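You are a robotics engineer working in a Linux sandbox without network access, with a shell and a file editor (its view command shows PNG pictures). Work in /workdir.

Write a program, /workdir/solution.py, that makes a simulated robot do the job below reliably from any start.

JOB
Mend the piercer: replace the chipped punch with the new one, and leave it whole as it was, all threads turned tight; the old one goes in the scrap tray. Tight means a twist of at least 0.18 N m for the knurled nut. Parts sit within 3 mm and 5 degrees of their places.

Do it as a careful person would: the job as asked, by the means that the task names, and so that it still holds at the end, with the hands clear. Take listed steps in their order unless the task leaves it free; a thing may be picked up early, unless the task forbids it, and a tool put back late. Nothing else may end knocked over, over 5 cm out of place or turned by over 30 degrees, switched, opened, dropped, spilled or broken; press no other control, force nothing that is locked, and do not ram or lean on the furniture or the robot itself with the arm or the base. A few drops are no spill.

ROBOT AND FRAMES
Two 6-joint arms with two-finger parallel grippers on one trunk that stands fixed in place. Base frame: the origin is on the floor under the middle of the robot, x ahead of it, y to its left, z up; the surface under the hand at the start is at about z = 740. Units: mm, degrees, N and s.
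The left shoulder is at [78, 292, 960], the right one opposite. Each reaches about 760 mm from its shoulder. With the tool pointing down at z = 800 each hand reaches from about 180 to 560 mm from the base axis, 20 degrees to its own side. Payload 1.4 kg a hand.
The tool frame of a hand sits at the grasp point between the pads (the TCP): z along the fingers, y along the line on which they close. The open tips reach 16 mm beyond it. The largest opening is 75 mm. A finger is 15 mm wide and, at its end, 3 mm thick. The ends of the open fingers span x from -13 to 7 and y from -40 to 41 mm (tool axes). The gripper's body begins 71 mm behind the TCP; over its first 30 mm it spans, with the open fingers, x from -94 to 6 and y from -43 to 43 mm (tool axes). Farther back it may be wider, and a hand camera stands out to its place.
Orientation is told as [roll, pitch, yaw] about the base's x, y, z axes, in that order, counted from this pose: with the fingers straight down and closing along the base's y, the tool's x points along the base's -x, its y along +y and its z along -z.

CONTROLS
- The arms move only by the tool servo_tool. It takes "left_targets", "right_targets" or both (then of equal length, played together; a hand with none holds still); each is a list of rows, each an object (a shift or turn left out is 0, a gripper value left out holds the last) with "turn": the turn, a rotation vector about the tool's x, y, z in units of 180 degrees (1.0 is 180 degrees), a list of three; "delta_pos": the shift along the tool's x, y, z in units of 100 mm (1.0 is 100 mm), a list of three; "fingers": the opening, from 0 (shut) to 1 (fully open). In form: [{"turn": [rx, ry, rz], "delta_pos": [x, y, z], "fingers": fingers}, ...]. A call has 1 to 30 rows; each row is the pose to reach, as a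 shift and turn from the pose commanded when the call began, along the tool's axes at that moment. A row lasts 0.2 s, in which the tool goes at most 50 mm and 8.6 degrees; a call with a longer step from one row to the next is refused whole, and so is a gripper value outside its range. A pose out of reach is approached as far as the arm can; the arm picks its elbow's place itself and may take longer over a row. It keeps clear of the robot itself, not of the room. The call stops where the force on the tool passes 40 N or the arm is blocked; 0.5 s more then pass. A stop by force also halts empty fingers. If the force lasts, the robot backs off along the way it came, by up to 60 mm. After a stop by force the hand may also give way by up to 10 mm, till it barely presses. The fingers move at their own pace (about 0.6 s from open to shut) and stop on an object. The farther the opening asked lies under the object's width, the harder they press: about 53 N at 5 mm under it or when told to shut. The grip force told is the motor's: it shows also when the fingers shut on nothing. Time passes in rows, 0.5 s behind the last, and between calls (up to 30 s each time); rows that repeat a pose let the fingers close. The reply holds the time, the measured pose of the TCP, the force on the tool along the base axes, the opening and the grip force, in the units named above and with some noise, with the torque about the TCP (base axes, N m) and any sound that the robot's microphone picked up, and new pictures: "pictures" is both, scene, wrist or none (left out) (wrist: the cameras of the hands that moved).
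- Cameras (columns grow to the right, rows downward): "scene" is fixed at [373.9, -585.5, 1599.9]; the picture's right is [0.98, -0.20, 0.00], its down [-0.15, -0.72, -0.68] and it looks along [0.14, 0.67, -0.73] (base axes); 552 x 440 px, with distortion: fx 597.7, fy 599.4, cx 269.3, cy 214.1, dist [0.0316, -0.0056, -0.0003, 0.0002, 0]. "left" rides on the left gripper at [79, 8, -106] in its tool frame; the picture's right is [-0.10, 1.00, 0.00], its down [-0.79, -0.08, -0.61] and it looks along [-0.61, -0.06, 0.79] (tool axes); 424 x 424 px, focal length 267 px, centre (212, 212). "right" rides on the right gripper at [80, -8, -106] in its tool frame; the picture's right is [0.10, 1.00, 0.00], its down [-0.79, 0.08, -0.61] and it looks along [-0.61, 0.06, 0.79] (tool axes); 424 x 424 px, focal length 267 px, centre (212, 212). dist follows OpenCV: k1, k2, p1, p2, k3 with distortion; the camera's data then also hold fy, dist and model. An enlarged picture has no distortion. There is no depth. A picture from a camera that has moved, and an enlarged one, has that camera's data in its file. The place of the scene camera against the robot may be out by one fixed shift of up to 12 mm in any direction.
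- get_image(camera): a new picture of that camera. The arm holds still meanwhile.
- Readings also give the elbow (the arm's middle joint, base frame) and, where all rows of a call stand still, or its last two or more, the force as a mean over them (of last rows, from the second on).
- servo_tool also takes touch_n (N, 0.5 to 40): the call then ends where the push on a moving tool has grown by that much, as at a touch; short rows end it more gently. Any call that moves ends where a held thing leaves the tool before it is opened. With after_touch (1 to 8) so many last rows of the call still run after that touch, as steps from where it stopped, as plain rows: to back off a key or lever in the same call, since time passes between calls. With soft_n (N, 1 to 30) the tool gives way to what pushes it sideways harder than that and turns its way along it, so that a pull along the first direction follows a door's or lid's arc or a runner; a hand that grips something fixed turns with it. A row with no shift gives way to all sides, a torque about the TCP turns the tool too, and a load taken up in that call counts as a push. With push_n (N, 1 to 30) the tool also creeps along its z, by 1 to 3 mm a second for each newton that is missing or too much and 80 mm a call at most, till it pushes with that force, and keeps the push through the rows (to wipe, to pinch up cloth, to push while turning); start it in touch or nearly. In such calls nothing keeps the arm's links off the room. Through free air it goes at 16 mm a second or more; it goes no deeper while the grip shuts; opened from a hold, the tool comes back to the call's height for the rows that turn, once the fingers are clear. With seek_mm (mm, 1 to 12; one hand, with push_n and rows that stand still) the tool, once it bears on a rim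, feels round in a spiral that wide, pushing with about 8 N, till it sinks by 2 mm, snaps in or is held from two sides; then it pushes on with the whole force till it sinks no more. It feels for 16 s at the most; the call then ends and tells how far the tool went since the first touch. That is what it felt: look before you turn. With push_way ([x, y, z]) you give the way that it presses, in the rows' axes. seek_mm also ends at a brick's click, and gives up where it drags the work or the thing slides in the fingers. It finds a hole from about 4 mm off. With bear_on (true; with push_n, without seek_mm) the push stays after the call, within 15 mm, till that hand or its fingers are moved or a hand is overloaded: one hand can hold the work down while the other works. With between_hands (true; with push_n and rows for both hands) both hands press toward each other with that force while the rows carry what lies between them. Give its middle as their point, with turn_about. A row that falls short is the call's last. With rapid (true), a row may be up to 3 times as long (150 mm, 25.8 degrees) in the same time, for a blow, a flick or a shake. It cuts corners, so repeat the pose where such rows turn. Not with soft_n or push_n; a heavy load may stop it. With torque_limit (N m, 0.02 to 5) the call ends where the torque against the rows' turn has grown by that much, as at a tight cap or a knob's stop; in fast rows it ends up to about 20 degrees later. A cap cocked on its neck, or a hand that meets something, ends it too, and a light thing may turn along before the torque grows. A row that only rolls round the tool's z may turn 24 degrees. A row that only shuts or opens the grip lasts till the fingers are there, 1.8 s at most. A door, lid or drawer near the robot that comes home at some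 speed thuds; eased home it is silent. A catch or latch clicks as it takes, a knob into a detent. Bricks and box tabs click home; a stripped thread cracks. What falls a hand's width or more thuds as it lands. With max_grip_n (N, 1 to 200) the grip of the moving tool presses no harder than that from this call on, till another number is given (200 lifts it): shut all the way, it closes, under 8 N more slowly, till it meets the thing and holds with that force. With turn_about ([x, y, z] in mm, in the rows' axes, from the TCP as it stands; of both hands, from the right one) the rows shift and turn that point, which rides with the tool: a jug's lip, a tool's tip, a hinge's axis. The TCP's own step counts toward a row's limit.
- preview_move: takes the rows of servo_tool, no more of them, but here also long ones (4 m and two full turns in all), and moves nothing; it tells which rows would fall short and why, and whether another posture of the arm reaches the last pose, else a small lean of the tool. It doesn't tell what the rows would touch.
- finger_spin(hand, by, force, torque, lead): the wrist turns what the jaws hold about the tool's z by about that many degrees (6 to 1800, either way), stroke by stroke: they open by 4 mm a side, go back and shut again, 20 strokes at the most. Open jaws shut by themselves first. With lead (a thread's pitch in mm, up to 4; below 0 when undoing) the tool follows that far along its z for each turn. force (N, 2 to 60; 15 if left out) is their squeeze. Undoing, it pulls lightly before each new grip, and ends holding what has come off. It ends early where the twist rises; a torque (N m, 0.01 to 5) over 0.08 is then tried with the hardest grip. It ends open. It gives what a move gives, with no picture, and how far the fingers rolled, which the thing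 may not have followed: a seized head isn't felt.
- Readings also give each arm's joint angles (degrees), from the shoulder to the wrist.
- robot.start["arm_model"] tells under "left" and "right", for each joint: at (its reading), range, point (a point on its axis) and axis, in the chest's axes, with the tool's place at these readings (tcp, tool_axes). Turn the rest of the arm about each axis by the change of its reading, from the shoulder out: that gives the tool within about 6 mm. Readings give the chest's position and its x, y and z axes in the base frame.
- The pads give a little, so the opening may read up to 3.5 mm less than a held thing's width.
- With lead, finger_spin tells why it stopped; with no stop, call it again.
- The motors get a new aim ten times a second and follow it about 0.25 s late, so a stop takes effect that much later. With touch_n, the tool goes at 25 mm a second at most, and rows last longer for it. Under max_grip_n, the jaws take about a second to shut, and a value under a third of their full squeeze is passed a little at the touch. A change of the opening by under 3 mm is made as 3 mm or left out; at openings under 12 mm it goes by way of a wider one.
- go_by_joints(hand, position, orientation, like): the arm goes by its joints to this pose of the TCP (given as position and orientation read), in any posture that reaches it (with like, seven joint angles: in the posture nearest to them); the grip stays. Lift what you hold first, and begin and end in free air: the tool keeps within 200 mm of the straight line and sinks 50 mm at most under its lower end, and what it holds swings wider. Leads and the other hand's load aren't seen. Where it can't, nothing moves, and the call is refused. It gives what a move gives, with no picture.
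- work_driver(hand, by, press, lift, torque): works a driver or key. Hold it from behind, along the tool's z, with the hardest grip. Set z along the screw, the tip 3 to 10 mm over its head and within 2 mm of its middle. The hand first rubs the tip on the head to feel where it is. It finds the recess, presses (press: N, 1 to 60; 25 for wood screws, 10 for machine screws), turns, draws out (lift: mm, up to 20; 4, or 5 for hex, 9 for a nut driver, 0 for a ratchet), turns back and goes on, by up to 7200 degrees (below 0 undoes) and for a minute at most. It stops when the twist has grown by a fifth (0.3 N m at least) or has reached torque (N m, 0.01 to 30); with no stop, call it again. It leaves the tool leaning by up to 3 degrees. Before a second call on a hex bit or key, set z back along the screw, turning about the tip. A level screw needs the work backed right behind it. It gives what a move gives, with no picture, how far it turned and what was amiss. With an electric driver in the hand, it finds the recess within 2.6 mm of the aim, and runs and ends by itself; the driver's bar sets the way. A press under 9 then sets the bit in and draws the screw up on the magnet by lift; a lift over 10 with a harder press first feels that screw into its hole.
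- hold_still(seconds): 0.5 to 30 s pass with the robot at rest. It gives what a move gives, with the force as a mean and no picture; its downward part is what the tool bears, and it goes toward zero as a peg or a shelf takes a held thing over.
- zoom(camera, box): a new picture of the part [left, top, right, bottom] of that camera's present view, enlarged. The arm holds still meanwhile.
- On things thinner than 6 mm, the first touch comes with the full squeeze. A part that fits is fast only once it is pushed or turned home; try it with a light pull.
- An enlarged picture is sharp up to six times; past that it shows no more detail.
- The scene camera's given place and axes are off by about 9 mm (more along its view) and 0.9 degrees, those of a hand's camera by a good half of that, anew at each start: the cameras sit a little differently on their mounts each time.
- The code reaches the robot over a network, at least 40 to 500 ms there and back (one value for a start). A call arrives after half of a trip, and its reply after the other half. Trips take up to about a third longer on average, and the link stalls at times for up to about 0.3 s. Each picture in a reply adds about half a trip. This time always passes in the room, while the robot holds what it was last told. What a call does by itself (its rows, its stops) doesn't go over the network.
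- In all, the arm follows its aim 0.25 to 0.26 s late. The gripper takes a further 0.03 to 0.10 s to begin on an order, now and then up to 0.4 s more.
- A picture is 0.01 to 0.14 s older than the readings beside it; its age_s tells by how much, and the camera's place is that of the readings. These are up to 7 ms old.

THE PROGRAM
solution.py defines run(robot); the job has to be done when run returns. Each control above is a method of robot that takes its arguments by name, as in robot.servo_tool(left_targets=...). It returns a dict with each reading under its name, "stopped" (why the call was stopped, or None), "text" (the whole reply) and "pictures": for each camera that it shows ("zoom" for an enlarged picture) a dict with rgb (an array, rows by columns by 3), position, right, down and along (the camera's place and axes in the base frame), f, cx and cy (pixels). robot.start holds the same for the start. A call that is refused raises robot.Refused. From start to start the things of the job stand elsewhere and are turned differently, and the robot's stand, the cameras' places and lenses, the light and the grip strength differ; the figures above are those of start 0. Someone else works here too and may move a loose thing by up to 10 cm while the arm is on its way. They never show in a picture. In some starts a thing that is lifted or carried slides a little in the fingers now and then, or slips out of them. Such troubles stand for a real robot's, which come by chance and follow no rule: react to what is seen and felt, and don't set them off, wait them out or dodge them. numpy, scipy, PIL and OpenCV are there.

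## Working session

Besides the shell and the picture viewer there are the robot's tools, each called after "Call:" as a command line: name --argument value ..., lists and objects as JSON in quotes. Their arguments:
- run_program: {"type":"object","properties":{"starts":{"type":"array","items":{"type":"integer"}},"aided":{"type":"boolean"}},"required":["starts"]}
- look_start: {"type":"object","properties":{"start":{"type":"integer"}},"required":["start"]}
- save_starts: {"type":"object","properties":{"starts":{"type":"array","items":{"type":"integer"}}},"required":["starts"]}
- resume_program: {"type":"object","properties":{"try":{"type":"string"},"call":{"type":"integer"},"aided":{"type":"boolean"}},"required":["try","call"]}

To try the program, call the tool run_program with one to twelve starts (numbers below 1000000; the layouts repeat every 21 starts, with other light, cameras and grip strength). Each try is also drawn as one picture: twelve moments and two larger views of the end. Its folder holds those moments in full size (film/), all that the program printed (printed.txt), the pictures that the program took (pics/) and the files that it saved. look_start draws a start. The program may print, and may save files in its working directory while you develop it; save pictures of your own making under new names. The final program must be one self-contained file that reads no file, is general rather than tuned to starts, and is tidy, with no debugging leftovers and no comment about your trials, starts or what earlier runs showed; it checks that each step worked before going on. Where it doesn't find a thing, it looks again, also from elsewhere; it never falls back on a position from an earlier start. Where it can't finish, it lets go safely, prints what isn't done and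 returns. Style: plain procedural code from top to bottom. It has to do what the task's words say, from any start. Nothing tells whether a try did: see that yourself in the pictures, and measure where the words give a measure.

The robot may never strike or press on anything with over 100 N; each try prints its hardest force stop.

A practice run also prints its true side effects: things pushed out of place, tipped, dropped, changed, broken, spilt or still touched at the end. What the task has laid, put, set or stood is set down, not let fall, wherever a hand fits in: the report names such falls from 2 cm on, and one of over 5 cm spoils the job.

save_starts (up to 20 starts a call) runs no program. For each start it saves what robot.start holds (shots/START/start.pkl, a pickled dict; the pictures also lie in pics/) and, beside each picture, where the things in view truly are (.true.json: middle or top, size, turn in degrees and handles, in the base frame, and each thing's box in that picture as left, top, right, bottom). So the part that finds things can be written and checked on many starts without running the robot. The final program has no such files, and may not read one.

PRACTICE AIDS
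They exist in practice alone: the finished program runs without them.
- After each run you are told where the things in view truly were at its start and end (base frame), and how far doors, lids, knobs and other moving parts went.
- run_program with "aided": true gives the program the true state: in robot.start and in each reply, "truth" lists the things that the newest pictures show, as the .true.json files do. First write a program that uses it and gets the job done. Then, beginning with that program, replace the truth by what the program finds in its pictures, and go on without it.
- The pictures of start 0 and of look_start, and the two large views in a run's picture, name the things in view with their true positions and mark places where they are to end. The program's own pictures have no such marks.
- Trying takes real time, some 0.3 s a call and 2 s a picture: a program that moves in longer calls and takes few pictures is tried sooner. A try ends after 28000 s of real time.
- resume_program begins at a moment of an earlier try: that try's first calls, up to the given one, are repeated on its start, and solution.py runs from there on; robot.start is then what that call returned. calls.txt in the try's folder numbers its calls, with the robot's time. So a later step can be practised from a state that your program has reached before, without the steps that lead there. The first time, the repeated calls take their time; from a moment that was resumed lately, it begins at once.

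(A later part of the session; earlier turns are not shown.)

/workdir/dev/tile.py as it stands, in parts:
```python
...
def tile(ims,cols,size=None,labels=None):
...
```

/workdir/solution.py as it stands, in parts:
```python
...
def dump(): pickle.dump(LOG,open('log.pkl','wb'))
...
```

```bash
cd /workdir; mkdir -p src; cat > src/10_head.py <<'EOF'
"""Mends the piercer: nuts off, plate off, punch changed, plate on, nuts on and tight.

Lengths are in mm. Poses are 4 x 4 matrices. Unless a name says otherwise they are in the bench frame: its origin
lies on the board under the middle of the punch holder, y runs along the holder and z points up.
"""
import cv2
import numpy as np
from scipy.spatial import ConvexHull
from scipy.spatial.transform import Rotation

HANDS = ('left', 'right')
FINGERS_DOWN = np.diag([-1.0, 1.0, -1.0])
UP = np.array([0.0, 0.0, 1.0])

WOOD, PAINT, STEEL, BRASS = (122, 88, 62), (195, 142, 22), (142, 139, 128), (160, 120, 38)
BLACK, RUST, RED = (42, 41, 40), (120, 66, 44), (170, 50, 38)

now = {}


# ---------------------------------------------------------------- poses

def turn(vector):
    return cv2.Rodrigues(np.array(vector, float))[0]


def turn_vector(axes):
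    return Rotation.from_matrix(axes).as_rotvec()


def frame(position=(0, 0, 0), axes=None):
    pose = np.eye(4)
    pose[:3, 3] = position
    if axes is not None:
        pose[:3, :3] = axes
    return pose


def upright(x, y, z=0.0, yaw=0.0):
    return frame((x, y, z), turn(UP * np.radians(yaw)))


def inverse(pose):
    return frame(-pose[:3, :3].T @ pose[:3, 3], pose[:3, :3].T)


def carry(pose, points):
    return np.asarray(points, float) @ pose[:3, :3].T + pose[:3, 3]


def nudge(pose, step):
    """Shifts and turns a pose along its own axes."""
    return pose @ frame(step[:3], turn(step[3:]))


def gap(pose, other):
    """The step that nudges pose to other."""
    between = inverse(pose) @ other
    return np.r_[between[:3, 3], turn_vector(between[:3, :3])]


def outer_gap(pose, other):
    """The shift and turn from pose to other, along the axes that both are told in."""
    return np.r_[other[:3, 3] - pose[:3, 3], turn_vector(other[:3, :3] @ pose[:3, :3].T)]


def raised(pose, height):
    return frame(UP * height) @ pose


def unit(vectors):
    return vectors / np.maximum(np.linalg.norm(vectors, axis=-1, keepdims=True), 1e-9)


def yaw_of(pose):
    return np.degrees(np.arctan2(-pose[0, 1], pose[1, 1]))


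def lean_of(pose):
    return np.degrees(np.arccos(np.clip(pose[2, 2], -1, 1)))


def spread(*sizes):
    """A covariance from three sizes in mm and three in degrees."""
    return np.diag(np.r_[sizes[:3], np.radians(sizes[3:])] ** 2)


def firm(*sizes):
    return np.linalg.inv(spread(*sizes))


EOF
cat > src/20_shapes.py <<'EOF'
# ---------------------------------------------------------------- shapes of the parts and of the hand

def line(start, end, step):
    """Points along a straight edge, each with the edge's direction."""
    start, end = np.array(start, float), np.array(end, float)
    count = max(1, int(np.linalg.norm(end - start) / step + 0.37))
    share = (np.arange(count)[:, None] + 0.5) / count
    return np.c_[start + share * (end - start), np.tile(unit(end - start), (count, 1))]


def ring(y, z, radius, step):
    count = max(10, int(2 * np.pi * radius / step + 0.37))
    angle = np.arange(count) * 2 * np.pi / count
    cos, sin = np.cos(angle), np.sin(angle)
    return np.c_[radius * cos, y + radius * sin, z + 0 * cos, -sin, cos, 0 * cos]


def hull(corners, colour, edges=(), holes=()):
    planes = np.unique(np.round(ConvexHull(corners).equations, 7), axis=0)
    return dict(planes=planes, colour=colour, holes=holes, edges=np.vstack([np.zeros((0, 6)), *edges]))


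def slab(width, length, bottom, top, colour, corner=0.5, holes=()):
    """A plate with cut corners and with round holes, given as (y, radius), on its middle line."""
    x, y = width / 2, length / 2
    rim = [(x, corner - y), (x, y - corner), (x - corner, y), (corner - x, y)]
    rim += [(-a, -b) for a, b in rim]
    edges = [line((*a, z), (*b, z), 4.0 if abs(a[1] - b[1]) > 60 else 2.0)
             for a, b in zip(rim, rim[1:] + rim[:1]) for z in (bottom, top) if np.hypot(*np.subtract(a, b)) > 3]
    return hull([(*spot, z) for spot in rim for z in (bottom, top)], colour, edges, holes)


def lathe(profile, colour, rims, y=0.0, step=2.0):
    """A turned shape from (radius, z) pairs; rims picks the pairs that show as edges."""
    edges = [ring(y, profile[k][1], profile[k][0], step) for k in rims]
    return dict(profile=profile, colour=colour, y=y, step=step, edges=np.vstack([np.zeros((0, 6)), *edges]))


def finger_tips(opening):
    solids = []
    for side in (-1, 1):
        corners = np.array([(6, 0, 16), (-6.7, 0, 16), (-41.4, 1.35, -25), (6, 1.35, -25),
                            (6, 2.7, 16), (-6.7, 2.7, 16), (-41.4, 3.5, -25), (6, 10, -25)])
        corners[:, 1] = side * (corners[:, 1] + opening / 2)
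        edges = [line(corners[0], corners[1], 1.0), line(corners[1], corners[2], 2.0), line(corners[0], corners[4], 0.45),
                 line(corners[4], (corners[4] + corners[7]) / 2, 1.0)]
        solids.append(hull(corners, BLACK, edges))
    return solids


def gripper(opening):
    """The gripper, a little oversize, for what it hides."""
    tip = [(6.5, -0.3, 17), (-7.5, -0.3, 17), (6.5, 3.5, 17), (-7.5, 3.5, 17), (6.5, 10, -15), (6.5, -0.3, -71), (-84, -0.3, -71)]
    root = [(6.5, 0, -3), (6.5, 7, -3), (-23, 0, -3), (6.5, 0, -71), (6.5, 48, -71), (-84, 0, -71), (-84, 48, -71)]
    solids = [hull([(x, side * (y + opening / 2), z) for x, y, z in part], BLACK) for side in (-1, 1) for part in (tip, root)]
    return solids + [hull([(x, y, z) for x in (-94, 9) for y in (-60, 60) for z in (-62, -100)], BLACK)]


STUDS, POCKETS = (-84.0, 84.0), (-36.0, 0.0, 36.0)
POCKET_FLOOR, BLOCK_TOP, PLATE_TOP, STUD_TOP, PUNCH_TOP = 12.0, 20.0, 30.0, 46.0, 68.0

HOLDER = ([slab(80.1, 210.2, 0, 11.1, PAINT), slab(71, 199.2, 11.1, BLOCK_TOP, STEEL, 2, [(y, 12.8) for y in POCKETS])]
          + [lathe([(12.8, 12), (12.8, BLOCK_TOP)], STEEL, [1], y) for y in POCKETS]
          + [lathe([(3.2, BLOCK_TOP), (3.2, STUD_TOP), (0, STUD_TOP)], STEEL, [1], y) for y in STUDS]
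          + [lathe([(12, 12), (12, 19.5), (8.8, 19.5), (8.8, 49.6), (2, 55.2), (2, 67.8), (0, 67.8)], BLACK, [1, 3, 5], y) for y in (-36, 36)])
PLATE_HOLES = [(y, 9.7) for y in POCKETS] + [(y, 4.5) for y in STUDS]
PLATE = [slab(43.6, 196.2, 0, 10, STEEL, 3, PLATE_HOLES)] + [lathe([(radius, 0), (radius, 10)], STEEL, [1], y) for y, radius in PLATE_HOLES]
NUT = [lathe([(4, 0), (8, 0), (8, 4.55), (12.67, 4.55), (12.67, 15), (4, 15), (4, 0)], BRASS, [1, 3, 4, 5], step=1.2)]
NEW_PUNCH = [lathe([(0, 0), (12, 0), (12, 7.5), (8.8, 7.5), (8.8, 44), (7.5, 50), (7.5, 56), (0, 56)], STEEL, [1, 2, 6], step=1.5)]
OLD_PUNCH = [lathe([(0, 0), (12, 0), (12, 7.5), (8.7, 7.5), (8.7, 44), (7.3, 51), (0, 51)], RUST, [1, 2], step=1.5)]


EOF
python3 - <<'EOF'
s=open('/workdir/dev/v0.py').read()
EOF
cat > src/30_sight.py <<'EOF'
# ---------------------------------------------------------------- fitting shapes to the edges in a picture

def outline(solids, eye):
    """All edge points of the solids, with the sides of the turned ones as the eye sees them."""
    found = [solid['edges'] for solid in solids]
    for solid in solids:
        profile = solid.get('profile', [])
        for (r0, z0), (r1, z1) in zip(profile, profile[1:]):
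            if z1 - z0 < 2.5:
                continue
            x, y = eye[0], eye[1] - solid['y']
            grazing = (r0 + (r1 - r0) / (z1 - z0) * (eye[2] - z0)) / np.hypot(x, y)
            if abs(grazing) < 1:
                for angle in np.arctan2(y, x) + np.array([-1, 1]) * np.arccos(grazing):
                    cos, sin = np.cos(angle), np.sin(angle)
                    found.append(line((r0 * cos, solid['y'] + r0 * sin, z0), (r1 * cos, solid['y'] + r1 * sin, z1), solid['step']))
    return np.vstack(found)


def surface_hits(solid, eye, rays):
    """For each surface of a solid: how far each ray goes to it, and how level it is there."""
    if 'planes' in solid:
        normals, offsets = solid['planes'][:, :3], solid['planes'][:, 3]
        slope = rays @ normals.T
        far = -(normals @ eye + offsets) / np.where(np.abs(slope) < 1e-9, 1e-9, slope)
        entry = np.where(slope <= -1e-9, far, -np.inf)
        depth = entry.max(1)
        hit = (depth > 0) & (depth < np.where(slope > -1e-9, far, np.inf).min(1))
        spot = eye + np.where(hit, depth, 0)[:, None] * rays
        for y, radius in solid['holes']:
            hit &= np.hypot(spot[:, 0], spot[:, 1] - y) > radius
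        return [(np.where(hit, depth, np.inf), np.abs(normals[entry.argmax(1), 2]))]
    eye, hits = eye - (0, solid['y'], 0), []
    for (r0, z0), (r1, z1) in zip(solid['profile'], solid['profile'][1:]):
        if z0 == z1:
            depth = (z0 - eye[2]) / (rays[:, 2] + 1e-12)
            radius = np.hypot(*(eye[:2] + depth[:, None] * rays[:, :2]).T)
            hits.append((np.where((depth > 0) & ((radius - r0) * (radius - r1) <= 0), depth, np.inf), 1.0))
            continue
        taper = (r1 - r0) / (z1 - z0)
        base, grow = r0 + taper * (eye[2] - z0), taper * rays[:, 2]
        a = (rays[:, :2] ** 2).sum(1) - grow ** 2 + 1e-12
        b = rays[:, :2] @ eye[:2] - base * grow
        square = b * b - a * (eye[:2] @ eye[:2] - base * base)
        for sign in (-1, 1):
            depth = (sign * np.sqrt(np.abs(square)) - b) / a
            z = eye[2] + depth * rays[:, 2]
            hit = (square > 0) & (depth > 0) & ((z - z0) * (z - z1) <= 0)
            hits.append((np.where(hit, depth, np.inf), abs(taper) / np.hypot(1, taper)))
    return hits


def cast(things, rays):
    """What each ray meets first among things, given as (solids, pose in the camera): depth, colour and index."""
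    nearest, which = np.full(len(rays), np.inf), np.full(len(rays), -1)
    colour = np.tile(np.array(WOOD, float), (len(rays), 1))
    for index, (solids, pose) in enumerate(things):
        eye, local = inverse(pose)[:3, 3], rays @ pose[:3, :3]
        for solid in solids:
            for depth, level in surface_hits(solid, eye, local):
                nearer = depth < nearest
                if nearer.any():
                    nearest[nearer], which[nearer] = depth[nearer], index
                    colour[nearer] = np.broadcast_to(0.6 + 0.4 * level, depth.shape)[nearer, None] * solid['colour']
    return nearest, colour, which


def project(picture, points):
    return points[..., :2] / np.maximum(points[..., 2:], 1.0) * picture['f'] + (picture['cx'] - 0.5, picture['cy'] - 0.5)


def rays_through(picture, pixels):
    return np.c_[(pixels - (picture['cx'] - 0.5, picture['cy'] - 0.5)) / picture['f'], np.ones(len(pixels))]


def in_picture(picture, points, border=4):
    pixels, size = project(picture, points), np.array(picture['rgb'].shape[1::-1])
    return (points[..., 2] > 30) & (pixels > border).all(-1) & (pixels < size - 1 - border).all(-1)


def sample(image, pixels):
    flat = pixels.reshape(len(pixels), -1, 2).astype(np.float32)
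    return cv2.remap(image, flat, None, cv2.INTER_LINEAR, borderMode=cv2.BORDER_REPLICATE).reshape(*pixels.shape[:-1], -1)


def smooth(picture, blur):
    return cv2.GaussianBlur(picture['rgb'].astype(np.float32), (0, 0), blur)


def visible_edges(picture, things, others):
    """The edge points of things that should show: their places in the camera, normals and changes of colour."""
    points, ahead = [], []
    for solids, pose in things:
        samples = outline(solids, inverse(pose)[:3, 3])
        points.append(carry(pose, samples[:, :3]))
        ahead.append(carry(pose, samples[:, :3] + 0.1 * samples[:, 3:]))
    points, ahead = np.vstack(points), np.vstack(ahead)
    inside = in_picture(picture, points)
    points, pixels = points[inside], project(picture, points[inside])
    along = unit(project(picture, ahead[inside]) - pixels)
    normal = np.c_[-along[:, 1], along[:, 0]]
    side = np.clip(0.4 * picture['f'] / points[:, 2:], 0.6, 3) * normal
    depth, colour, _ = cast(things + others, rays_through(picture, np.vstack([pixels - side, pixels, pixels + side])))
    depth, colour = np.split(depth, 3), np.split(colour, 3)
    contrast = colour[2] - colour[0]
    shows = (depth[1] > points[:, 2] - 1.0) & (np.linalg.norm(contrast, axis=1) > 12)
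    return points[shows], normal[shows], unit(contrast[shows])


def response(change, contrast):
    """How strong a change of colour is, counted only as far as it is the expected one."""
    agree = np.maximum((change * contrast).sum(-1), 0)
    return agree * (agree / (np.linalg.norm(change, axis=-1) + 1e-6)) ** 2


def nearby_edges(image, pixels, normal, contrast, reach):
    """The three best edges along each normal: their offsets in pixels and their weights."""
    offsets = np.arange(-reach - 1, reach + 1.01, 0.5)
    across = pixels[:, None] + offsets[:, None] * normal[:, None]
    along = np.c_[normal[:, 1], -normal[:, 0]][:, None]
    profile = np.mean([sample(image, across + step * along) for step in (-1.2, 0, 1.2)], 0)
    strength = response(profile[:, 2:] - profile[:, :-2], contrast[:, None])
    before, middle, after = strength[:, :-2], strength[:, 1:-1], strength[:, 2:]
    peak = np.where((middle > before) & (middle >= after), middle, 0)
    place = offsets[2:-2] + np.where(peak > 0, 0.25 * (before - after) / np.minimum(before + after - 2 * middle, -1e-6), 0)
    best = np.argsort(-peak, axis=1)[:, :3]
    peak = np.take_along_axis(peak, best, 1)
    return np.take_along_axis(place, best, 1), peak ** 2 / (peak ** 2 + 25)


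def placed(group, pose):
    return [(solids, pose @ within) for solids, within in group]


def likely_shifts(picture, group, pose, others, reach, count):
    """The pose, moved across the picture by up to reach mm to where its edges match best."""
    points, normal, contrast = visible_edges(picture, placed(group, pose), others)
    if len(points) < 10:
        return [pose]
    scale = picture['f'] / points[:, 2].mean()
    stride = max(1.5, reach * scale / 14)
    steps = np.arange(-reach * scale, reach * scale + 0.1, stride)
    grid = project(picture, points)[:, None, None] + np.stack(np.meshgrid(steps, steps), -1)
    image, side = smooth(picture, stride), stride * normal[:, None, None]
    strength = response(sample(image, grid + side) - sample(image, grid - side), contrast[:, None, None])
    score = (strength / (strength + 10)).mean(0).astype(np.float32)
    rows, columns = np.nonzero(score >= cv2.dilate(score, np.ones((3, 3))))
    best = np.argsort(-score[rows, columns])[:count]
    return [frame((steps[columns[k]] / scale, steps[rows[k]] / scale, 0)) @ pose for k in best]


def snap(picture, group, pose, others, prior, firmness, widths):
    """Draws a pose onto the picture's edges, within ever narrower widths in pixels."""
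    image = smooth(picture, 0.7)
    for width in widths:
        points, normal, contrast = visible_edges(picture, placed(group, pose), others)
        if len(points) < 12:
            return dict(pose=pose, score=0.0, count=0, information=np.zeros((6, 6)))
        offset, strength = nearby_edges(image, project(picture, points), normal, contrast, 2.5 * width + 1)
        by_shift = np.c_[normal, -(normal * points[:, :2]).sum(1) / points[:, 2]] * (picture['f'] / points[:, 2:]) @ pose[:3, :3]
        slope = np.c_[by_shift, np.cross(carry(inverse(pose), points), by_shift)]
        step = np.zeros(6)
        for _ in range(4):
            match = strength * np.exp(-0.5 * ((offset - (slope @ step)[:, None]) / width) ** 2)
            weight = match / (match.sum(1, keepdims=True) + 0.15) / (2 * width) ** 2
            information = slope.T @ (slope * weight.sum(1)[:, None])
            step = np.linalg.solve(information + firmness, slope.T @ (weight * offset).sum(1) - firmness @ gap(prior, pose))
        pose = nudge(pose, step)
    return dict(pose=pose, score=match.max(1).mean(), count=len(points), information=information)


def fit(picture, group, guess, others, firmness, reach=0.0, tries=2):
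    """Fits a rigid group, given as (solids, pose within the group), near a guess of its pose in the camera.

    The score tells what share of its edges was found.
    """
    starts = likely_shifts(picture, group, guess, others, reach, tries) if reach else [guess]
    fits = [snap(picture, group, start, others, guess, firmness, (6, 4, 2.5, 1.5, 1.0)) for start in starts]
    return snap(picture, group, max(fits, key=lambda found: found['score'])['pose'], others, guess, firmness, (1.0, 1.0))


EOF
cat > src/40_arm.py <<'EOF'
# ---------------------------------------------------------------- the arms

JOINTS = [0, 1, 3, 4, 5, 6]
RUN_UP = np.radians([0.5, 1.2, 0.8, -0.8, 0.8, 0.8])


def read_pose(hand):
    reading = now['reading']
    axes = Rotation.from_euler('xyz', reading[hand + '_orientation'], degrees=True).as_matrix() @ FINGERS_DOWN
    return frame(reading[hand + '_position'], axes)


def opening(hand):
    return now['reading'][hand + '_gripper_width']


def set_up_arm(hand, start):
    model, chest = start['arm_model'][hand], np.array(start['chest position'])
    now[hand] = dict(
        name=hand, at=np.radians(model['at'])[JOINTS], limits=np.radians(model['range'])[JOINTS],
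        points=np.array(model['point'])[JOINTS] + chest, axes=unit(np.array(model['axis'])[JOINTS]),
        tool=frame(model['tcp'] + chest, turn(turn_vector(np.transpose(model['tool_axes'])))),
        errors=np.zeros(6), play=np.zeros(6), way=np.zeros(6), held=None,
        lag=np.radians([[-0.35, -1.4, -0.35, -0.35, -0.45, -0.45], [0.35, 0.9, 0.25, 0.35, 0.45, 0.45]]))
    now[hand]['aim'] = read_pose(hand)


def forward(hand, joints):
    """The tool's pose in the base frame at these joint angles, and its change with each of them."""
    arm, moved = now[hand], np.eye(4)
    points, axes = np.empty((6, 3)), np.empty((6, 3))
    for k, (point, axis) in enumerate(zip(arm['points'], arm['axes'])):
        points[k], axes[k] = carry(moved, point), moved[:3, :3] @ axis
        swing = turn(axis * (joints[k] - arm['at'][k]))
        moved = moved @ frame(point - swing @ point, swing)
    pose = moved @ arm['tool']
    return pose, np.vstack([np.cross(axes, pose[:3, 3] - points).T, axes.T])


def backward(hand, pose, joints):
    """The joint angles nearest to those given that put the tool at a pose of the base frame, and what is missed."""
    weights, joints = np.array([1, 1, 1, 200, 200, 200]), joints.copy()
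    for _ in range(40):
        reached, slopes = forward(hand, joints)
        missed, slopes = outer_gap(reached, pose) * weights, slopes * weights[:, None]
        if np.abs(missed).max() < 0.01:
            break
        step = np.linalg.solve(slopes.T @ slopes + 20 * np.eye(6), slopes.T @ missed)
        joints += step * min(1, 0.35 / np.abs(step).max())
        joints[2] = max(joints[2], np.radians(16))
    return joints, np.abs(missed).max()


def read_joints(hand):
    return backward(hand, read_pose(hand), np.radians(now['reading'][hand + '_joint angles'])[JOINTS])[0]


def tool_pose(hand):
    """Where the tool truly is: the reading, corrected by what the hand's camera has seen of the holder."""
    arm = now[hand]
    return inverse(arm['bench']) @ forward(hand, read_joints(hand) + arm['errors'] + arm['play'])[0]


def joints_for(hand, pose, near):
    """The joint readings at which the tool truly has this pose, and what is missed."""
    arm = now[hand]
    off = arm['errors'] + arm['play']
    joints, missed = backward(hand, arm['bench'] @ pose, near + off)
    return joints - off, missed


def learn_arm(hand, seen, doubt):
    """Takes in a sighting of the tool's true pose, with its covariance along the bench's axes.

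    It refines the joints' lasting errors and the bench's place before this arm; the rest is put down to play.
    """
    arm, joints = now[hand], read_joints(hand)
    bench_axes = np.kron(np.eye(2), arm['bench'][:3, :3])
    looseness = np.diag(np.radians([0.25, 0.25, 0.35, 0.35, 0.25, 0.25]) ** 2)
    doubt = bench_axes @ doubt @ bench_axes.T
    pose, slopes = forward(hand, joints + arm['errors'])
    by_bench = np.zeros((6, 4))
    by_bench[:3, :3], by_bench[:, 3] = np.eye(3), np.r_[np.cross(UP, pose[:3, 3] - arm['bench'][:3, 3]), UP]
    by_all, noise = np.c_[slopes, -by_bench], slopes @ looseness @ slopes.T + doubt
    gain = arm['doubt'] @ by_all.T @ np.linalg.inv(by_all @ arm['doubt'] @ by_all.T + noise + spread(0.5, 0.5, 0.5, 0.2, 0.2, 0.2))
    change = gain @ outer_gap(pose, arm['bench'] @ seen)
    arm['doubt'] = arm['doubt'] - gain @ by_all @ arm['doubt']
    arm['errors'] = arm['errors'] + change[:6]
    arm['bench'] = nudge(frame(change[6:9]) @ arm['bench'], np.r_[0, 0, 0, UP * change[9]])
    pose, slopes = forward(hand, joints + arm['errors'])
    arm['play'] = looseness @ slopes.T @ np.linalg.solve(noise, outer_gap(pose, arm['bench'] @ seen))


def between(start, end, stride, angle):
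    """Even steps from start to end, of at most stride mm and angle degrees."""
    step = gap(start, end)
    count = int(np.ceil(max(1, np.linalg.norm(step[:3]) / stride, np.degrees(np.linalg.norm(step[3:])) / angle)))
    return [nudge(start, step * k / count) for k in range(1, count + 1)]


def send(hand, aims, width=None, **options):
    """Plays aims, poses of the base frame, one a row; says whether they were played to the end."""
    arm = now[hand]
    aims = [pose for start, end in zip([arm['aim']] + aims, aims) for pose in between(start, end, 48, 8.4)]
    fingers = {} if width is None else {'fingers': float(np.clip(width / 75, 0, 1))}
    for first in range(0, len(aims), 30):
        part = aims[first:first + 30]
        steps = [gap(arm['aim'], pose) for pose in part]
        rows = [{'delta_pos': (step[:3] / 100).tolist(), 'turn': (step[3:] / np.pi).tolist(), **fingers} for step in steps]
        now['reading'] = now['robot'].servo_tool(**{hand + '_targets': rows}, **options)
        arm['aim'] = part[-1]
        if now['reading']['stopped']:
            arm['aim'], arm['way'] = read_pose(hand), np.zeros(6)
            return False
    return True


def follow(hand, poses, width=None, rest=1, free=True, **options):
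    """Leads the tool through true poses, one a row, aiming each joint ahead by the lag that its friction causes.

    A free move touches nothing, so it also teaches those lags.
    """
    arm = now[hand]
    joints = turning = first = read_joints(hand)
    aims, way = [], arm['way']
    for pose in poses:
        joints = joints_for(hand, pose, joints)[0]
        moving = np.abs(joints - turning) > np.radians(0.15)
        way, turning = np.where(moving, np.sign(joints - turning), way), np.where(moving, joints, turning)
        lag = arm['lag'][0] + (arm['lag'][1] - arm['lag'][0]) * (way + 1) / 2
        aims.append(forward(hand, joints + lag)[0])
    arm['way'] = way
    done = send(hand, aims + aims[-1:] * rest, width, **options)
    if done and free:
        short = np.clip(joints - read_joints(hand), -0.006, 0.006) * (np.abs(joints - first) > np.radians(1.5))
        arm['lag'] += 0.25 * short * np.array([way < 0, way > 0])
    return done


def move(hand, *poses, stride=30.0, **options):
    """Goes through true poses in straight lines, and eases off toward the last."""
    stops = [tool_pose(hand), *poses]
    path = [pose for start, end in zip(stops, stops[1:]) for pose in between(start, end, stride, 7)]
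    ease = gap(path[-1], ([stops[0]] + path)[-2])
    if np.linalg.norm(ease[:3]) > 6 or np.linalg.norm(ease[3:]) > np.radians(3):
        path[-1:] = [nudge(path[-1], ease * share) for share in (0.5, 0.25, 0.08, 0)]
    return follow(hand, path, **options)


def set_fingers(hand, width, **options):
    return send(hand, [now[hand]['aim']], width, **options)


def hand_pose(point, yaw, tilt):
    """The tool pose that has the middle of the fingertips at a point, facing yaw and leaning forward by tilt."""
    axes = turn(UP * np.radians(yaw)) @ turn((0, -np.radians(tilt), 0)) @ FINGERS_DOWN
    return frame(np.asarray(point, float) - axes @ (0, 0, 16), axes)


def heading(hand, point):
    """The yaw that faces from the hand's shoulder to a point."""
    arm = now[hand]
    x, y, _ = np.asarray(point, float) - carry(inverse(arm['bench']), arm['points'][0])
    return np.degrees(np.arctan2(y, x))


def slack(hand, pose):
    """By how many degrees the joint that is nearest to its end stays off it at a pose; negative if out of reach."""
    arm = now[hand]
    side = np.sign(arm['axes'][0][2])
    facing = heading(hand, pose[:3, 3])
    near = np.radians([side * facing, 50, 65, 50, 90, side * ((facing - yaw_of(pose) + 180) % 360 - 180)])
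    joints, missed = joints_for(hand, pose, near)
    if missed > 0.5:
        return -missed
    return min(np.degrees(joints - arm['limits'][:, 0]).min(), np.degrees(arm['limits'][:, 1] - joints).min(), (np.degrees(joints[2]) - 18) / 2)


EOF
cat > src/50_look.py <<'EOF'
# ---------------------------------------------------------------- looking

def camera_in_tool(hand, picture):
    """The camera's given pose in the tool frame, from a picture that came with the present reading."""
    axes = turn(turn_vector(np.c_[picture['right'], picture['down'], picture['along']]))
    return inverse(read_pose(hand)) @ frame(picture['position'], axes)


def take_picture(hand, points=None):
    """A picture of the hand's camera; with points of the tool frame, enlarged to show just them."""
    arm, robot = now[hand], now['robot']
    now['reading'] = robot.hold_still(seconds=0.5)
    if points is None:
        return robot.get_image(camera=hand)['pictures'][hand]
    pixels = project(arm['lens'], carry(inverse(arm['camera']), points))
    size = np.array(arm['lens']['rgb'].shape[1::-1])
    half = np.clip(np.ptp(pixels, axis=0).max() / 2, size.min() / 8, size.min() / 2)
    middle = np.clip((pixels.min(0) + pixels.max(0)) / 2, half, size - half)
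    return robot.zoom(camera=hand, box=[int(edge) for edge in np.r_[middle - half, middle + half]])['pictures']['zoom']


def find_fingertips(hand):
    """Finds how the camera truly sits on the hand, from the open fingertips in its picture."""
    arm = now[hand]
    picture = take_picture(hand, [(x, y, z) for x, z in ((20, 25), (-40, -10)) for y in (-56, 56)])
    tips, given = [(finger_tips(opening(hand)), np.eye(4))], inverse(arm['camera'])
    fits = [fit(picture, tips, frame((0, 0, depth)) @ given, [], firm(6, 6, 6, 0.03, 0.03, 0.03), 12) for depth in (-10, 0, 10)]
    best = max(fits, key=lambda found: found['score'])
    if best['score'] > 0.55:
        arm['camera'] = inverse(best['pose'])
    return best['score'] > 0.55


def fixed_group():
    """The holder with the parts that sit on it."""
    return [(HOLDER, np.eye(4))] + [(thing['solids'], thing['pose']) for thing in now['things'].values() if thing['place'] == 'holder']


def in_front(hand, leave_out=None):
    """The gripper and what it holds, in the camera's frame."""
    arm = now[hand]
    tool = inverse(arm['camera'])
    things = [(gripper(opening(hand)), tool)]
    if arm['held'] and arm['held'] != leave_out:
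        thing = now['things'][arm['held']]
        things.append((thing['solids'], tool @ thing['grip']))
    return things


def bench_in_camera(hand):
    return inverse(tool_pose(hand) @ now[hand]['camera'])


def sight_holder(hand, picture, doubt=6.0):
    """Corrects the hand's pose by the holder as a picture shows it; doubt is how far off the pose may be."""
    firmness = firm(2 * doubt, 2 * doubt, 2 * doubt, doubt / 4, doubt / 4, doubt / 4)
    found = fit(picture, fixed_group(), bench_in_camera(hand), in_front(hand), firmness, 1.5 * doubt, 2 if doubt < 10 else 5)
    if found['score'] < 0.45 or found['count'] < 80:
        return False
    seen = inverse(now[hand]['camera'] @ found['pose'])
    lever = np.eye(6)
    lever[:3, 3:] = np.cross(np.eye(3), seen[:3, 3]).T
    learn_arm(hand, seen, lever @ np.linalg.inv(found['information'] + firmness) @ lever.T)
    return True


def look(hand, doubt=6.0):
    picture = take_picture(hand)
    return picture if sight_holder(hand, picture, doubt) else None


def likeness(picture, colour):
    """How much each pixel's hue is like that of a colour, from 0 to 1."""
    shares = smooth(picture, 0.8) + 6
    shares = shares / shares.sum(2, keepdims=True) - np.divide(colour, sum(colour))
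    return np.exp(-0.5 * (shares ** 2).sum(2) / 0.07 ** 2).astype(np.float32)


def search_holder(hand, picture):
    """Searches a wide view for the holder's yellow rim round its grey top, and puts the bench frame there."""
    arm = now[hand]
    camera = arm['bench'] @ tool_pose(hand) @ arm['camera']
    rim = [(x, y, 8) for x in (-39, 39) for y in range(-100, 101, 10)] + [(x, y, 8) for x in range(-30, 31, 10) for y in (-103, 103)]
    top = [(x, y, 25) for x in (-18, 18) for y in range(-70, 71, 14)]
    yellow = cv2.GaussianBlur(cv2.dilate(likeness(picture, PAINT), np.ones((7, 7))), (0, 0), 2)
    grey = cv2.GaussianBlur(likeness(picture, STEEL), (0, 0), 2)
    spots = np.array([(x, y, arm['bench'][2, 3]) for x in range(380, 680, 5) for y in range(-300, 300, 5)], float)
    tries = []
    for yaw in range(-45, 46, 3):
        score = 1.0
        for image, points in ((yellow, rim), (grey, top)):
            seen = carry(inverse(camera), spots[:, None] + carry(upright(0, 0, 0, yaw), points))
            score = score * (sample(image, project(picture, seen))[..., 0] * in_picture(picture, seen)).mean(1)
        tries.append((score.max(), yaw, spots[score.argmax()]))
    _, yaw, spot = max(tries, key=lambda tried: tried[0])
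    arm['bench'] = upright(*spot, yaw)
    return sight_holder(hand, picture, 16)


EOF
cat > dev/harness.py <<'EOF'

# ======== dev harness
import pickle as _pk, copy as _cp, traceback as _tb, sys as _sys, time as _time
_LOG=[]; _OUT=open('log.txt','w'); _N=[0]; _SNAP={}
np.set_printoptions(precision=2,suppress=True,linewidth=220)
def dbg(*a):
    print('[%d t%.0f]'%(_N[0],now['reading']['t'] if 'reading' in now else 0),*a,file=_OUT,flush=True)
def snapshot(name=''):
    _SNAP[_N[0]]=_cp.deepcopy({k:v for k,v in now.items() if k!='robot'}); dbg('SNAP',name)
class _Spy:
    def __init__(s,r): s._r=r; s.start=r.start; s.Refused=r.Refused
    def __getattr__(s,n):
        f=getattr(s._r,n)
        def g(**kw):
            r=f(**kw); _N[0]+=1
            if r.get('stopped'): dbg('STOPPED',n,r['stopped'])
            extra=[l for l in r['text'].split('\n') if l and not l.startswith(('t:','left_','right_','chest','left joints','right joints')) and 'an f, cx' not in l]
            if extra: dbg('TEXT',extra)
            _LOG.append((n,{k:v for k,v in kw.items() if not k.endswith('targets')},{k:v for k,v in r.items() if k not in('pictures','text')}))
            return r
        return g
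def draw(picture,things,others=(),scale=2):
    im=cv2.resize(picture['rgb'][:,:,::-1],None,fx=scale,fy=scale,interpolation=cv2.INTER_CUBIC)
    pts,_,_=visible_edges(picture,things,list(others))
    for p in (project(picture,pts)+0.5)*scale-0.5: cv2.circle(im,(int(p[0]*16),int(p[1]*16)),12,(0,255,0),-1,cv2.LINE_AA,4)
    return im
_fit=fit; _FITS=[]
def _name(group):
    for k,v in globals().items():
        if v is group[0][0] and k.isupper(): return k
    return 'other'
def fit(picture,group,guess,others,firmness,reach=0.0,tries=2):
    f=_fit(picture,group,guess,others,firmness,reach,tries)
    g=gap(guess,f['pose']); g[3:]*=57.3
    dbg('  fit#%d'%len(_FITS),_name(group),'sc %.2f n %d'%(f['score'],f['count']),g.round(1))
    _FITS.append(dict(call=_N[0],name=_name(group),picture=picture,group=group,guess=guess,others=others,firmness=firmness,reach=reach,tries=tries,found=f))
    return f
def _wrap(body):
    def run(robot):
        try: body(_Spy(robot))
        except Exception: _tb.print_exc(file=_OUT); print(_tb.format_exc()[-600:])
        _pk.dump(dict(log=_LOG,fits=_FITS,snap=_SNAP),open('log.pkl','wb')); _OUT.flush()
    return run
def restore(robot,run,call):
    now.update(_pk.load(open(f'/workdir/runs/{run}/log.pkl','rb'))['snap'][call]); now['robot']=robot; now['reading']=robot.start; _N[0]=call
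    for t in now['things'].values(): t['solids']=globals()[t['shape']] if 'shape' in t else t['solids']
EOF
cat > dev/e6.py <<'EOF'
def begin(robot):
    now.update(robot=robot, reading=robot.start)
    now['things']={'plate':dict(solids=PLATE,place='holder',pose=upright(0,0,20)),'old':dict(solids=OLD_PUNCH,place='holder',pose=upright(0,0,12)),
      'nutL':dict(solids=NUT,place='holder',pose=upright(0,84,30)),'nutR':dict(solids=NUT,place='holder',pose=upright(0,-84,30))}
    for hand in HANDS:
        set_up_arm(hand,robot.start); arm=now[hand]
        arm['lens']=robot.start['pictures'][hand]; arm['camera']=camera_in_tool(hand,arm['lens'])
        arm['bench']=upright(500,0,752); arm['doubt']=np.diag(np.r_[np.radians([1.5,3,3,4,2,2]),40,40,6,np.radians(10)]**2)
    for hand,s in (('right',-1),('left',1)):
        move(hand,hand_pose((-190,s*330,215),-s*10,0))
    for hand,s in (('right',-1),('left',1)):
        move(hand,hand_pose((-110,s*90,200),-s*15,4))
        dbg('tips',find_fingertips(hand))
        dbg('holder',search_holder(hand,take_picture(hand)),now[hand]['bench'][:3,3],np.degrees(now[hand]['errors']))
        if s<0: move(hand,hand_pose((-190,s*330,215),-s*10,0))
def err(hand,goal):
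    e=outer_gap(goal,tool_pose(hand)); e[3:]*=57.3; return e.round(1)
def body(robot):
    begin(robot)
    hand='left'; nut=now['things']['nutL']; hd=heading(hand,(0,84,0)); tilt=15
    for yaw in (hd,hd+55,hd-55):
        g=hand_pose((0,84,80),yaw,tilt); dbg('slack',slack(hand,g))
        move(hand,g,width=44); dbg('err',err(hand,g)); look(hand,12); dbg('err',err(hand,g),now[hand]['bench'][:3,3],np.degrees(now[hand]['errors']),np.degrees(now[hand]['play']))
    snapshot('above')
    z=34.5
    for k in range(12):
        g=hand_pose((0,84,z),hd-55,tilt)
        move(hand,g,stride=10); dbg('err',err(hand,g)); pic=look(hand); dbg('err',err(hand,g))
        B=bench_in_camera(hand)
        f=fit(pic,[(NUT,np.eye(4))],B@nut['pose'],in_front(hand)+placed([x for x in fixed_group() if x[1] is not nut['pose']],B),firm(.5,.5,5,1,1,.01))
        nut['pose']=inverse(B)@f['pose']; dbg('NUT',nut['pose'][:3,3])
        z=nut['pose'][2,3]+4.5; g=hand_pose((0,84,z),hd-55,tilt)
        move(hand,g,stride=10); dbg('err',err(hand,g))
        set_fingers(hand,0,max_grip_n=40); r=now['reading']; dbg('grip',opening(hand),r['left_finger_force'],err(hand,g))
        follow(hand,[hand_pose((0,84,z),y,tilt) for y in np.linspace(hd-55,hd+55,17)[1:]],free=False); r=now['reading']
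        dbg('turned',err(hand,hand_pose((0,84,z),hd+55,tilt)),opening(hand),r['left_force'],r['left_wrist_torque'])
        set_fingers(hand,44)
        follow(hand,[hand_pose((0,84,z),y,tilt) for y in np.linspace(hd+55,hd-50,15)[1:]])
        snapshot()
run=_wrap(body)
EOF
cat > dev/mk.sh <<'EOF'
#!/bin/bash
# mk.sh [experiment]: builds solution.py
cd /workdir; if [ -z "$1" ]; then cat src/*.py > solution.py; else cat src/*.py dev/harness.py dev/$1.py > solution.py; fi; python3 -m py_compile solution.py
EOF
chmod +x dev/mk.sh; dev/mk.sh e6
```

```text
(no output)
```

Call:
run_program --starts '[0]'

```text
start 0: the program ran to its end; ended at 263 s after 118 calls; force stops 0; side effects: none; picture: runs/011_start0/film.png
truly, at the start (base frame, mm): thin punch middle [501.0, 106.0, 792.0], turned -90.0 degrees; thin punch middle [501.0, 34.0, 792.0], turned -90.0 degrees; new punch middle [608.0, -174.0, 780.0], turned -130.0 degrees; retainer plate middle [501.0, 70.0, 777.0], turned -90.0 degrees; knurled nut middle [501.0, 154.0, 790.0], turned -90.0 degrees; knurled nut middle [501.0, -14.0, 790.0], turned -90.0 degrees; chipped punch middle [501.0, 70.0, 792.0], turned -90.0 degrees; scrap tray top [531.0, 275.0, 756.0], turned 90.0 degrees; repair board middle [481.0, 70.0, 746.0], turned -90.0 degrees; punch holder middle [501.0, 70.0, 775.0], turned -90.0 degrees; scrap tray middle [531.0, 275.0, 764.0], turned -90.0 degrees; punch stand middle [541.0, -130.0, 758.0], turned -90.0 degrees
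truly, at the end (base frame, mm): thin punch middle [501.0, 106.0, 792.0], turned -90.0 degrees; thin punch middle [501.0, 34.0, 792.0], turned -90.0 degrees; new punch middle [608.0, -174.0, 780.0], turned -130.0 degrees; retainer plate middle [501.0, 70.0, 777.0], turned -90.0 degrees; knurled nut middle [501.0, 154.0, 794.0], turned 146.0 degrees; knurled nut middle [501.0, -14.0, 790.0], turned -90.0 degrees; chipped punch middle [501.0, 70.0, 792.0], turned -90.0 degrees; punch holder middle [501.0, 70.0, 775.0], turned -90.0 degrees; repair board middle [481.0, 70.0, 746.0], turned -90.0 degrees; scrap tray middle [531.0, 275.0, 764.0], turned -90.0 degrees; punch stand middle [541.0, -130.0, 758.0], turned -90.0 degrees; repair leaflet middle [813.0, 148.0, 873.0], turned -74.0 degrees; folded work shirt middle [490.0, 596.0, 769.0], turned -89.0 degrees; folded work shirt middle [507.0, 601.0, 749.0], turned -91.0 degrees
```

```bash
cd /workdir; cut -c1-200 runs/011_start0/log.txt | head -75; grep NUT\  runs/011_start0/log.txt | grep -v fit
```

```text
[5 t10]   fit#0 other sc 0.88 n 134 [-3.1 -6.8 11.5 -0.   0.   0. ]
[5 t10]   fit#1 other sc 0.88 n 134 [ 3.  -7.4  3.6 -0.   0.   0. ]
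[5 t10]   fit#2 other sc 0.88 n 134 [ 9.1 -7.9 -4.3 -0.   0.   0. ]
[5 t10] tips True
[7 t13] TEXT ['taken']
[7 t13]   fit#3 HOLDER sc 0.84 n 713 [ 3.2  1.2 -1.2 -0.2 -2.  -0.5]
[7 t13] holder True [503.37  65.14 751.04] [-0.09 -0.4   0.    1.82 -1.14  0.11]
[11 t24]   fit#4 other sc 0.83 n 134 [-10.9  -1.1  10.1   0.    0.   -0. ]
[11 t24]   fit#5 other sc 0.83 n 134 [-4.8 -0.5  2.2  0.   0.  -0. ]
[11 t24]   fit#6 other sc 0.83 n 134 [ 1.3  0.1 -5.7  0.   0.  -0. ]
[11 t24] tips True
[13 t26] TEXT ['taken']
[13 t26]   fit#7 HOLDER sc 0.85 n 1005 [ 2.3  0.9 -4.  -2.   1.3 -1.7]
[13 t26] holder True [498.39  73.61 751.7 ] [ 0.15 -0.31 -0.11  0.39  2.22 -0.11]
[13 t26] slack 29.595003828824893
[14 t33] err [-4.9  1.  -3.6  0.3  1.   0.1]
[16 t34] TEXT ['taken']
[16 t34]   fit#8 HOLDER sc 0.80 n 1028 [1.7 4.  1.4 0.3 0.1 0.4]
[16 t34] err [-6.1 -2.4 -5.4 -0.   1.  -0.2] [500.32  75.16 751.74] [ 0.19 -0.39  0.27 -0.03  2.27  0.77] [ 0.12  0.07  0.07 -0.06 -0.08 -0.01]
[16 t34] slack 27.130895338012323
[17 t40] err [-0.9  1.  -1.1  0.   0.3 -0. ]
[19 t41] TEXT ['taken']
[19 t41]   fit#9 HOLDER sc 0.81 n 534 [-1.3  0.6 -0.4  0.2  0.5 -0. ]
[19 t41] err [-0.1  0.7 -1.  -0.1 -0.1  0. ] [501.9   75.36 751.43] [ 0.19 -0.29  0.25 -0.25  2.31  1.19] [ 0.08  0.03  0.04 -0.1  -0.09  0.04]
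[19 t41] slack 27.154486830928334
[20 t47] err [ 0.7  0.2 -0.7  0.   0.   0.3]
[22 t49] TEXT ['taken']
[22 t49]   fit#10 HOLDER sc 0.71 n 755 [ 0.2 -1.3  0.7 -0.2  0.7 -0.1]
[22 t49] err [-0.2  1.2 -1.1  0.2 -0.2  0.3] [503.14  75.18 752.01] [ 0.18 -0.2   0.02 -0.29  2.34  0.7 ] [ 0.05 -0.05  0.19 -0.07  0.05  0.02]
[22 t49] SNAP above
[23 t53] err [-0.2  1.3  2.1  0.   0.1  0. ]
[25 t55] TEXT ['taken']
[25 t55]   fit#11 HOLDER sc 0.68 n 565 [-0.  -0.4 -0.4 -0.2  0.3 -0.1]
[25 t55] err [-0.5  1.5  2.6  0.1 -0.   0.1]
[25 t55]   fit#12 NUT sc 0.70 n 132 [-0.   0.1  0.2  0.1  0.1  0. ]
[25 t55] NUT [-0.02 84.06 30.17]
[26 t57] err [-0.3  1.2 -0.9  0.   0.2  0. ]
[27 t59] grip 24.5 36.7 [-0.1 -0.6 -0.5 -0.1  0.  -0.2]
[28 t63] turned [-2.4 -1.1 -0.6  0.2  0.3 -0.4] 24.5 [-4.3, 1.0, 0.2] [-0.04, -0.07, -0.07]
[30 t69] SNAP 
[31 t71] err [ 0.3  0.8 -1.3  0.1  0.3  0.2]
[33 t72] TEXT ['taken']
[33 t72]   fit#13 HOLDER sc 0.65 n 560 [ 0.4 -0.  -0.   0.   0.2  0. ]
[33 t72] err [-0.   0.8 -1.3  0.1  0.2  0.2]
[33 t72]   fit#14 NUT sc 0.65 n 140 [-0.   0.1  0.3  0.3 -0.1 -0. ]
[33 t72] NUT [-0.05 84.19 30.47]
[34 t75] err [ 0.4  0.9 -0.3 -0.1  0.  -0.1]
[35 t77] grip 25.0 36.1 [ 0.2  0.5  1.1 -0.3 -0.  -0.3]
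[36 t81] turned [-2.5 -1.1  0.7  0.3  0.4 -0.7] 25.0 [-2.2, 0.7, 0.1] [0.12, 0.12, 0.0]
[38 t87] SNAP 
[39 t88] err [-0.   1.8 -0.2  0.1  0.3  0.2]
[41 t90] TEXT ['taken']
[41 t90]   fit#15 HOLDER sc 0.64 n 566 [-0.5  0.2  0.2  0.   0.2 -0.1]
[41 t90] err [ 0.4  1.7 -0.5  0.   0.2  0.3]
[41 t90]   fit#16 NUT sc 0.65 n 140 [-0.   0.1  0.5 -0.1 -0.1 -0. ]
[41 t90] NUT [-0.1  84.3  30.97]
[42 t93] err [ 0.4 -0.7  0.3 -0.2 -0.1 -0.5]
[43 t94] grip 24.8 36.3 [-0.5 -0.4  0.3 -0.2 -0.  -0.4]
[44 t99] turned [-2.9 -1.8 -0.   0.   0.4 -0.5] 24.5 [-2.9, 1.4, 1.9] [-0.12, -0.09, 0.01]
[46 t104] SNAP 
[47 t106] err [-0.2  1.2 -1.1 -0.   0.1  0.1]
[49 t108] TEXT ['taken']
[49 t108]   fit#17 HOLDER sc 0.65 n 567 [ 0.   0.2 -0.1 -0.   0.1  0. ]
[49 t108] err [-0.2  1.1 -0.9 -0.   0.1  0. ]
[49 t108]   fit#18 NUT sc 0.63 n 139 [-0.   0.1  0.5 -0.2 -0.1  0. ]
[49 t108] NUT [-0.13 84.44 31.49]
[50 t110] err [-0.2  1.4 -1.3 -0.   0.1 -0.1]
[51 t112] grip 24.8 36.3 [-0.6  1.6 -1.2  0.1  0.2 -0.1]
[52 t116] turned [-3.7 -2.2 -0.8  0.   0.6 -0.6] 24.8 [-1.4, 0.5, 1.1] [0.08, 0.13, 0.0]
[54 t122] SNAP 
[55 t124] err [-0.6  1.2 -1.4  0.1  0.3  0.3]
[57 t125] TEXT ['taken']
[57 t125]   fit#19 HOLDER sc 0.66 n 566 [-0.1  0.   0.1  0.1  0.1 -0.1]
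[57 t125] err [-0.4  1.3 -1.6  0.   0.3  0.4]
[57 t125]   fit#20 NUT sc 0.67 n 141 [-0.   0.   0.3  0.3  0.1 -0. ]
[25 t55] NUT [-0.02 84.06 30.17]
[33 t72] NUT [-0.05 84.19 30.47]
[41 t90] NUT [-0.1  84.3  30.97]
[49 t108] NUT [-0.13 84.44 31.49]
[57 t125] NUT [-0.14 84.46 31.81]
[65 t143] NUT [-0.18 84.54 32.22]
[73 t161] NUT [-0.21 84.65 32.65]
[81 t179] NUT [-0.23 84.77 33.08]
[89 t196] NUT [-0.23 84.86 33.43]
[97 t214] NUT [-0.2  84.82 33.93]
[105 t232] NUT [-0.2  84.92 34.32]
[113 t249] NUT [-0.28 85.13 34.84]
```

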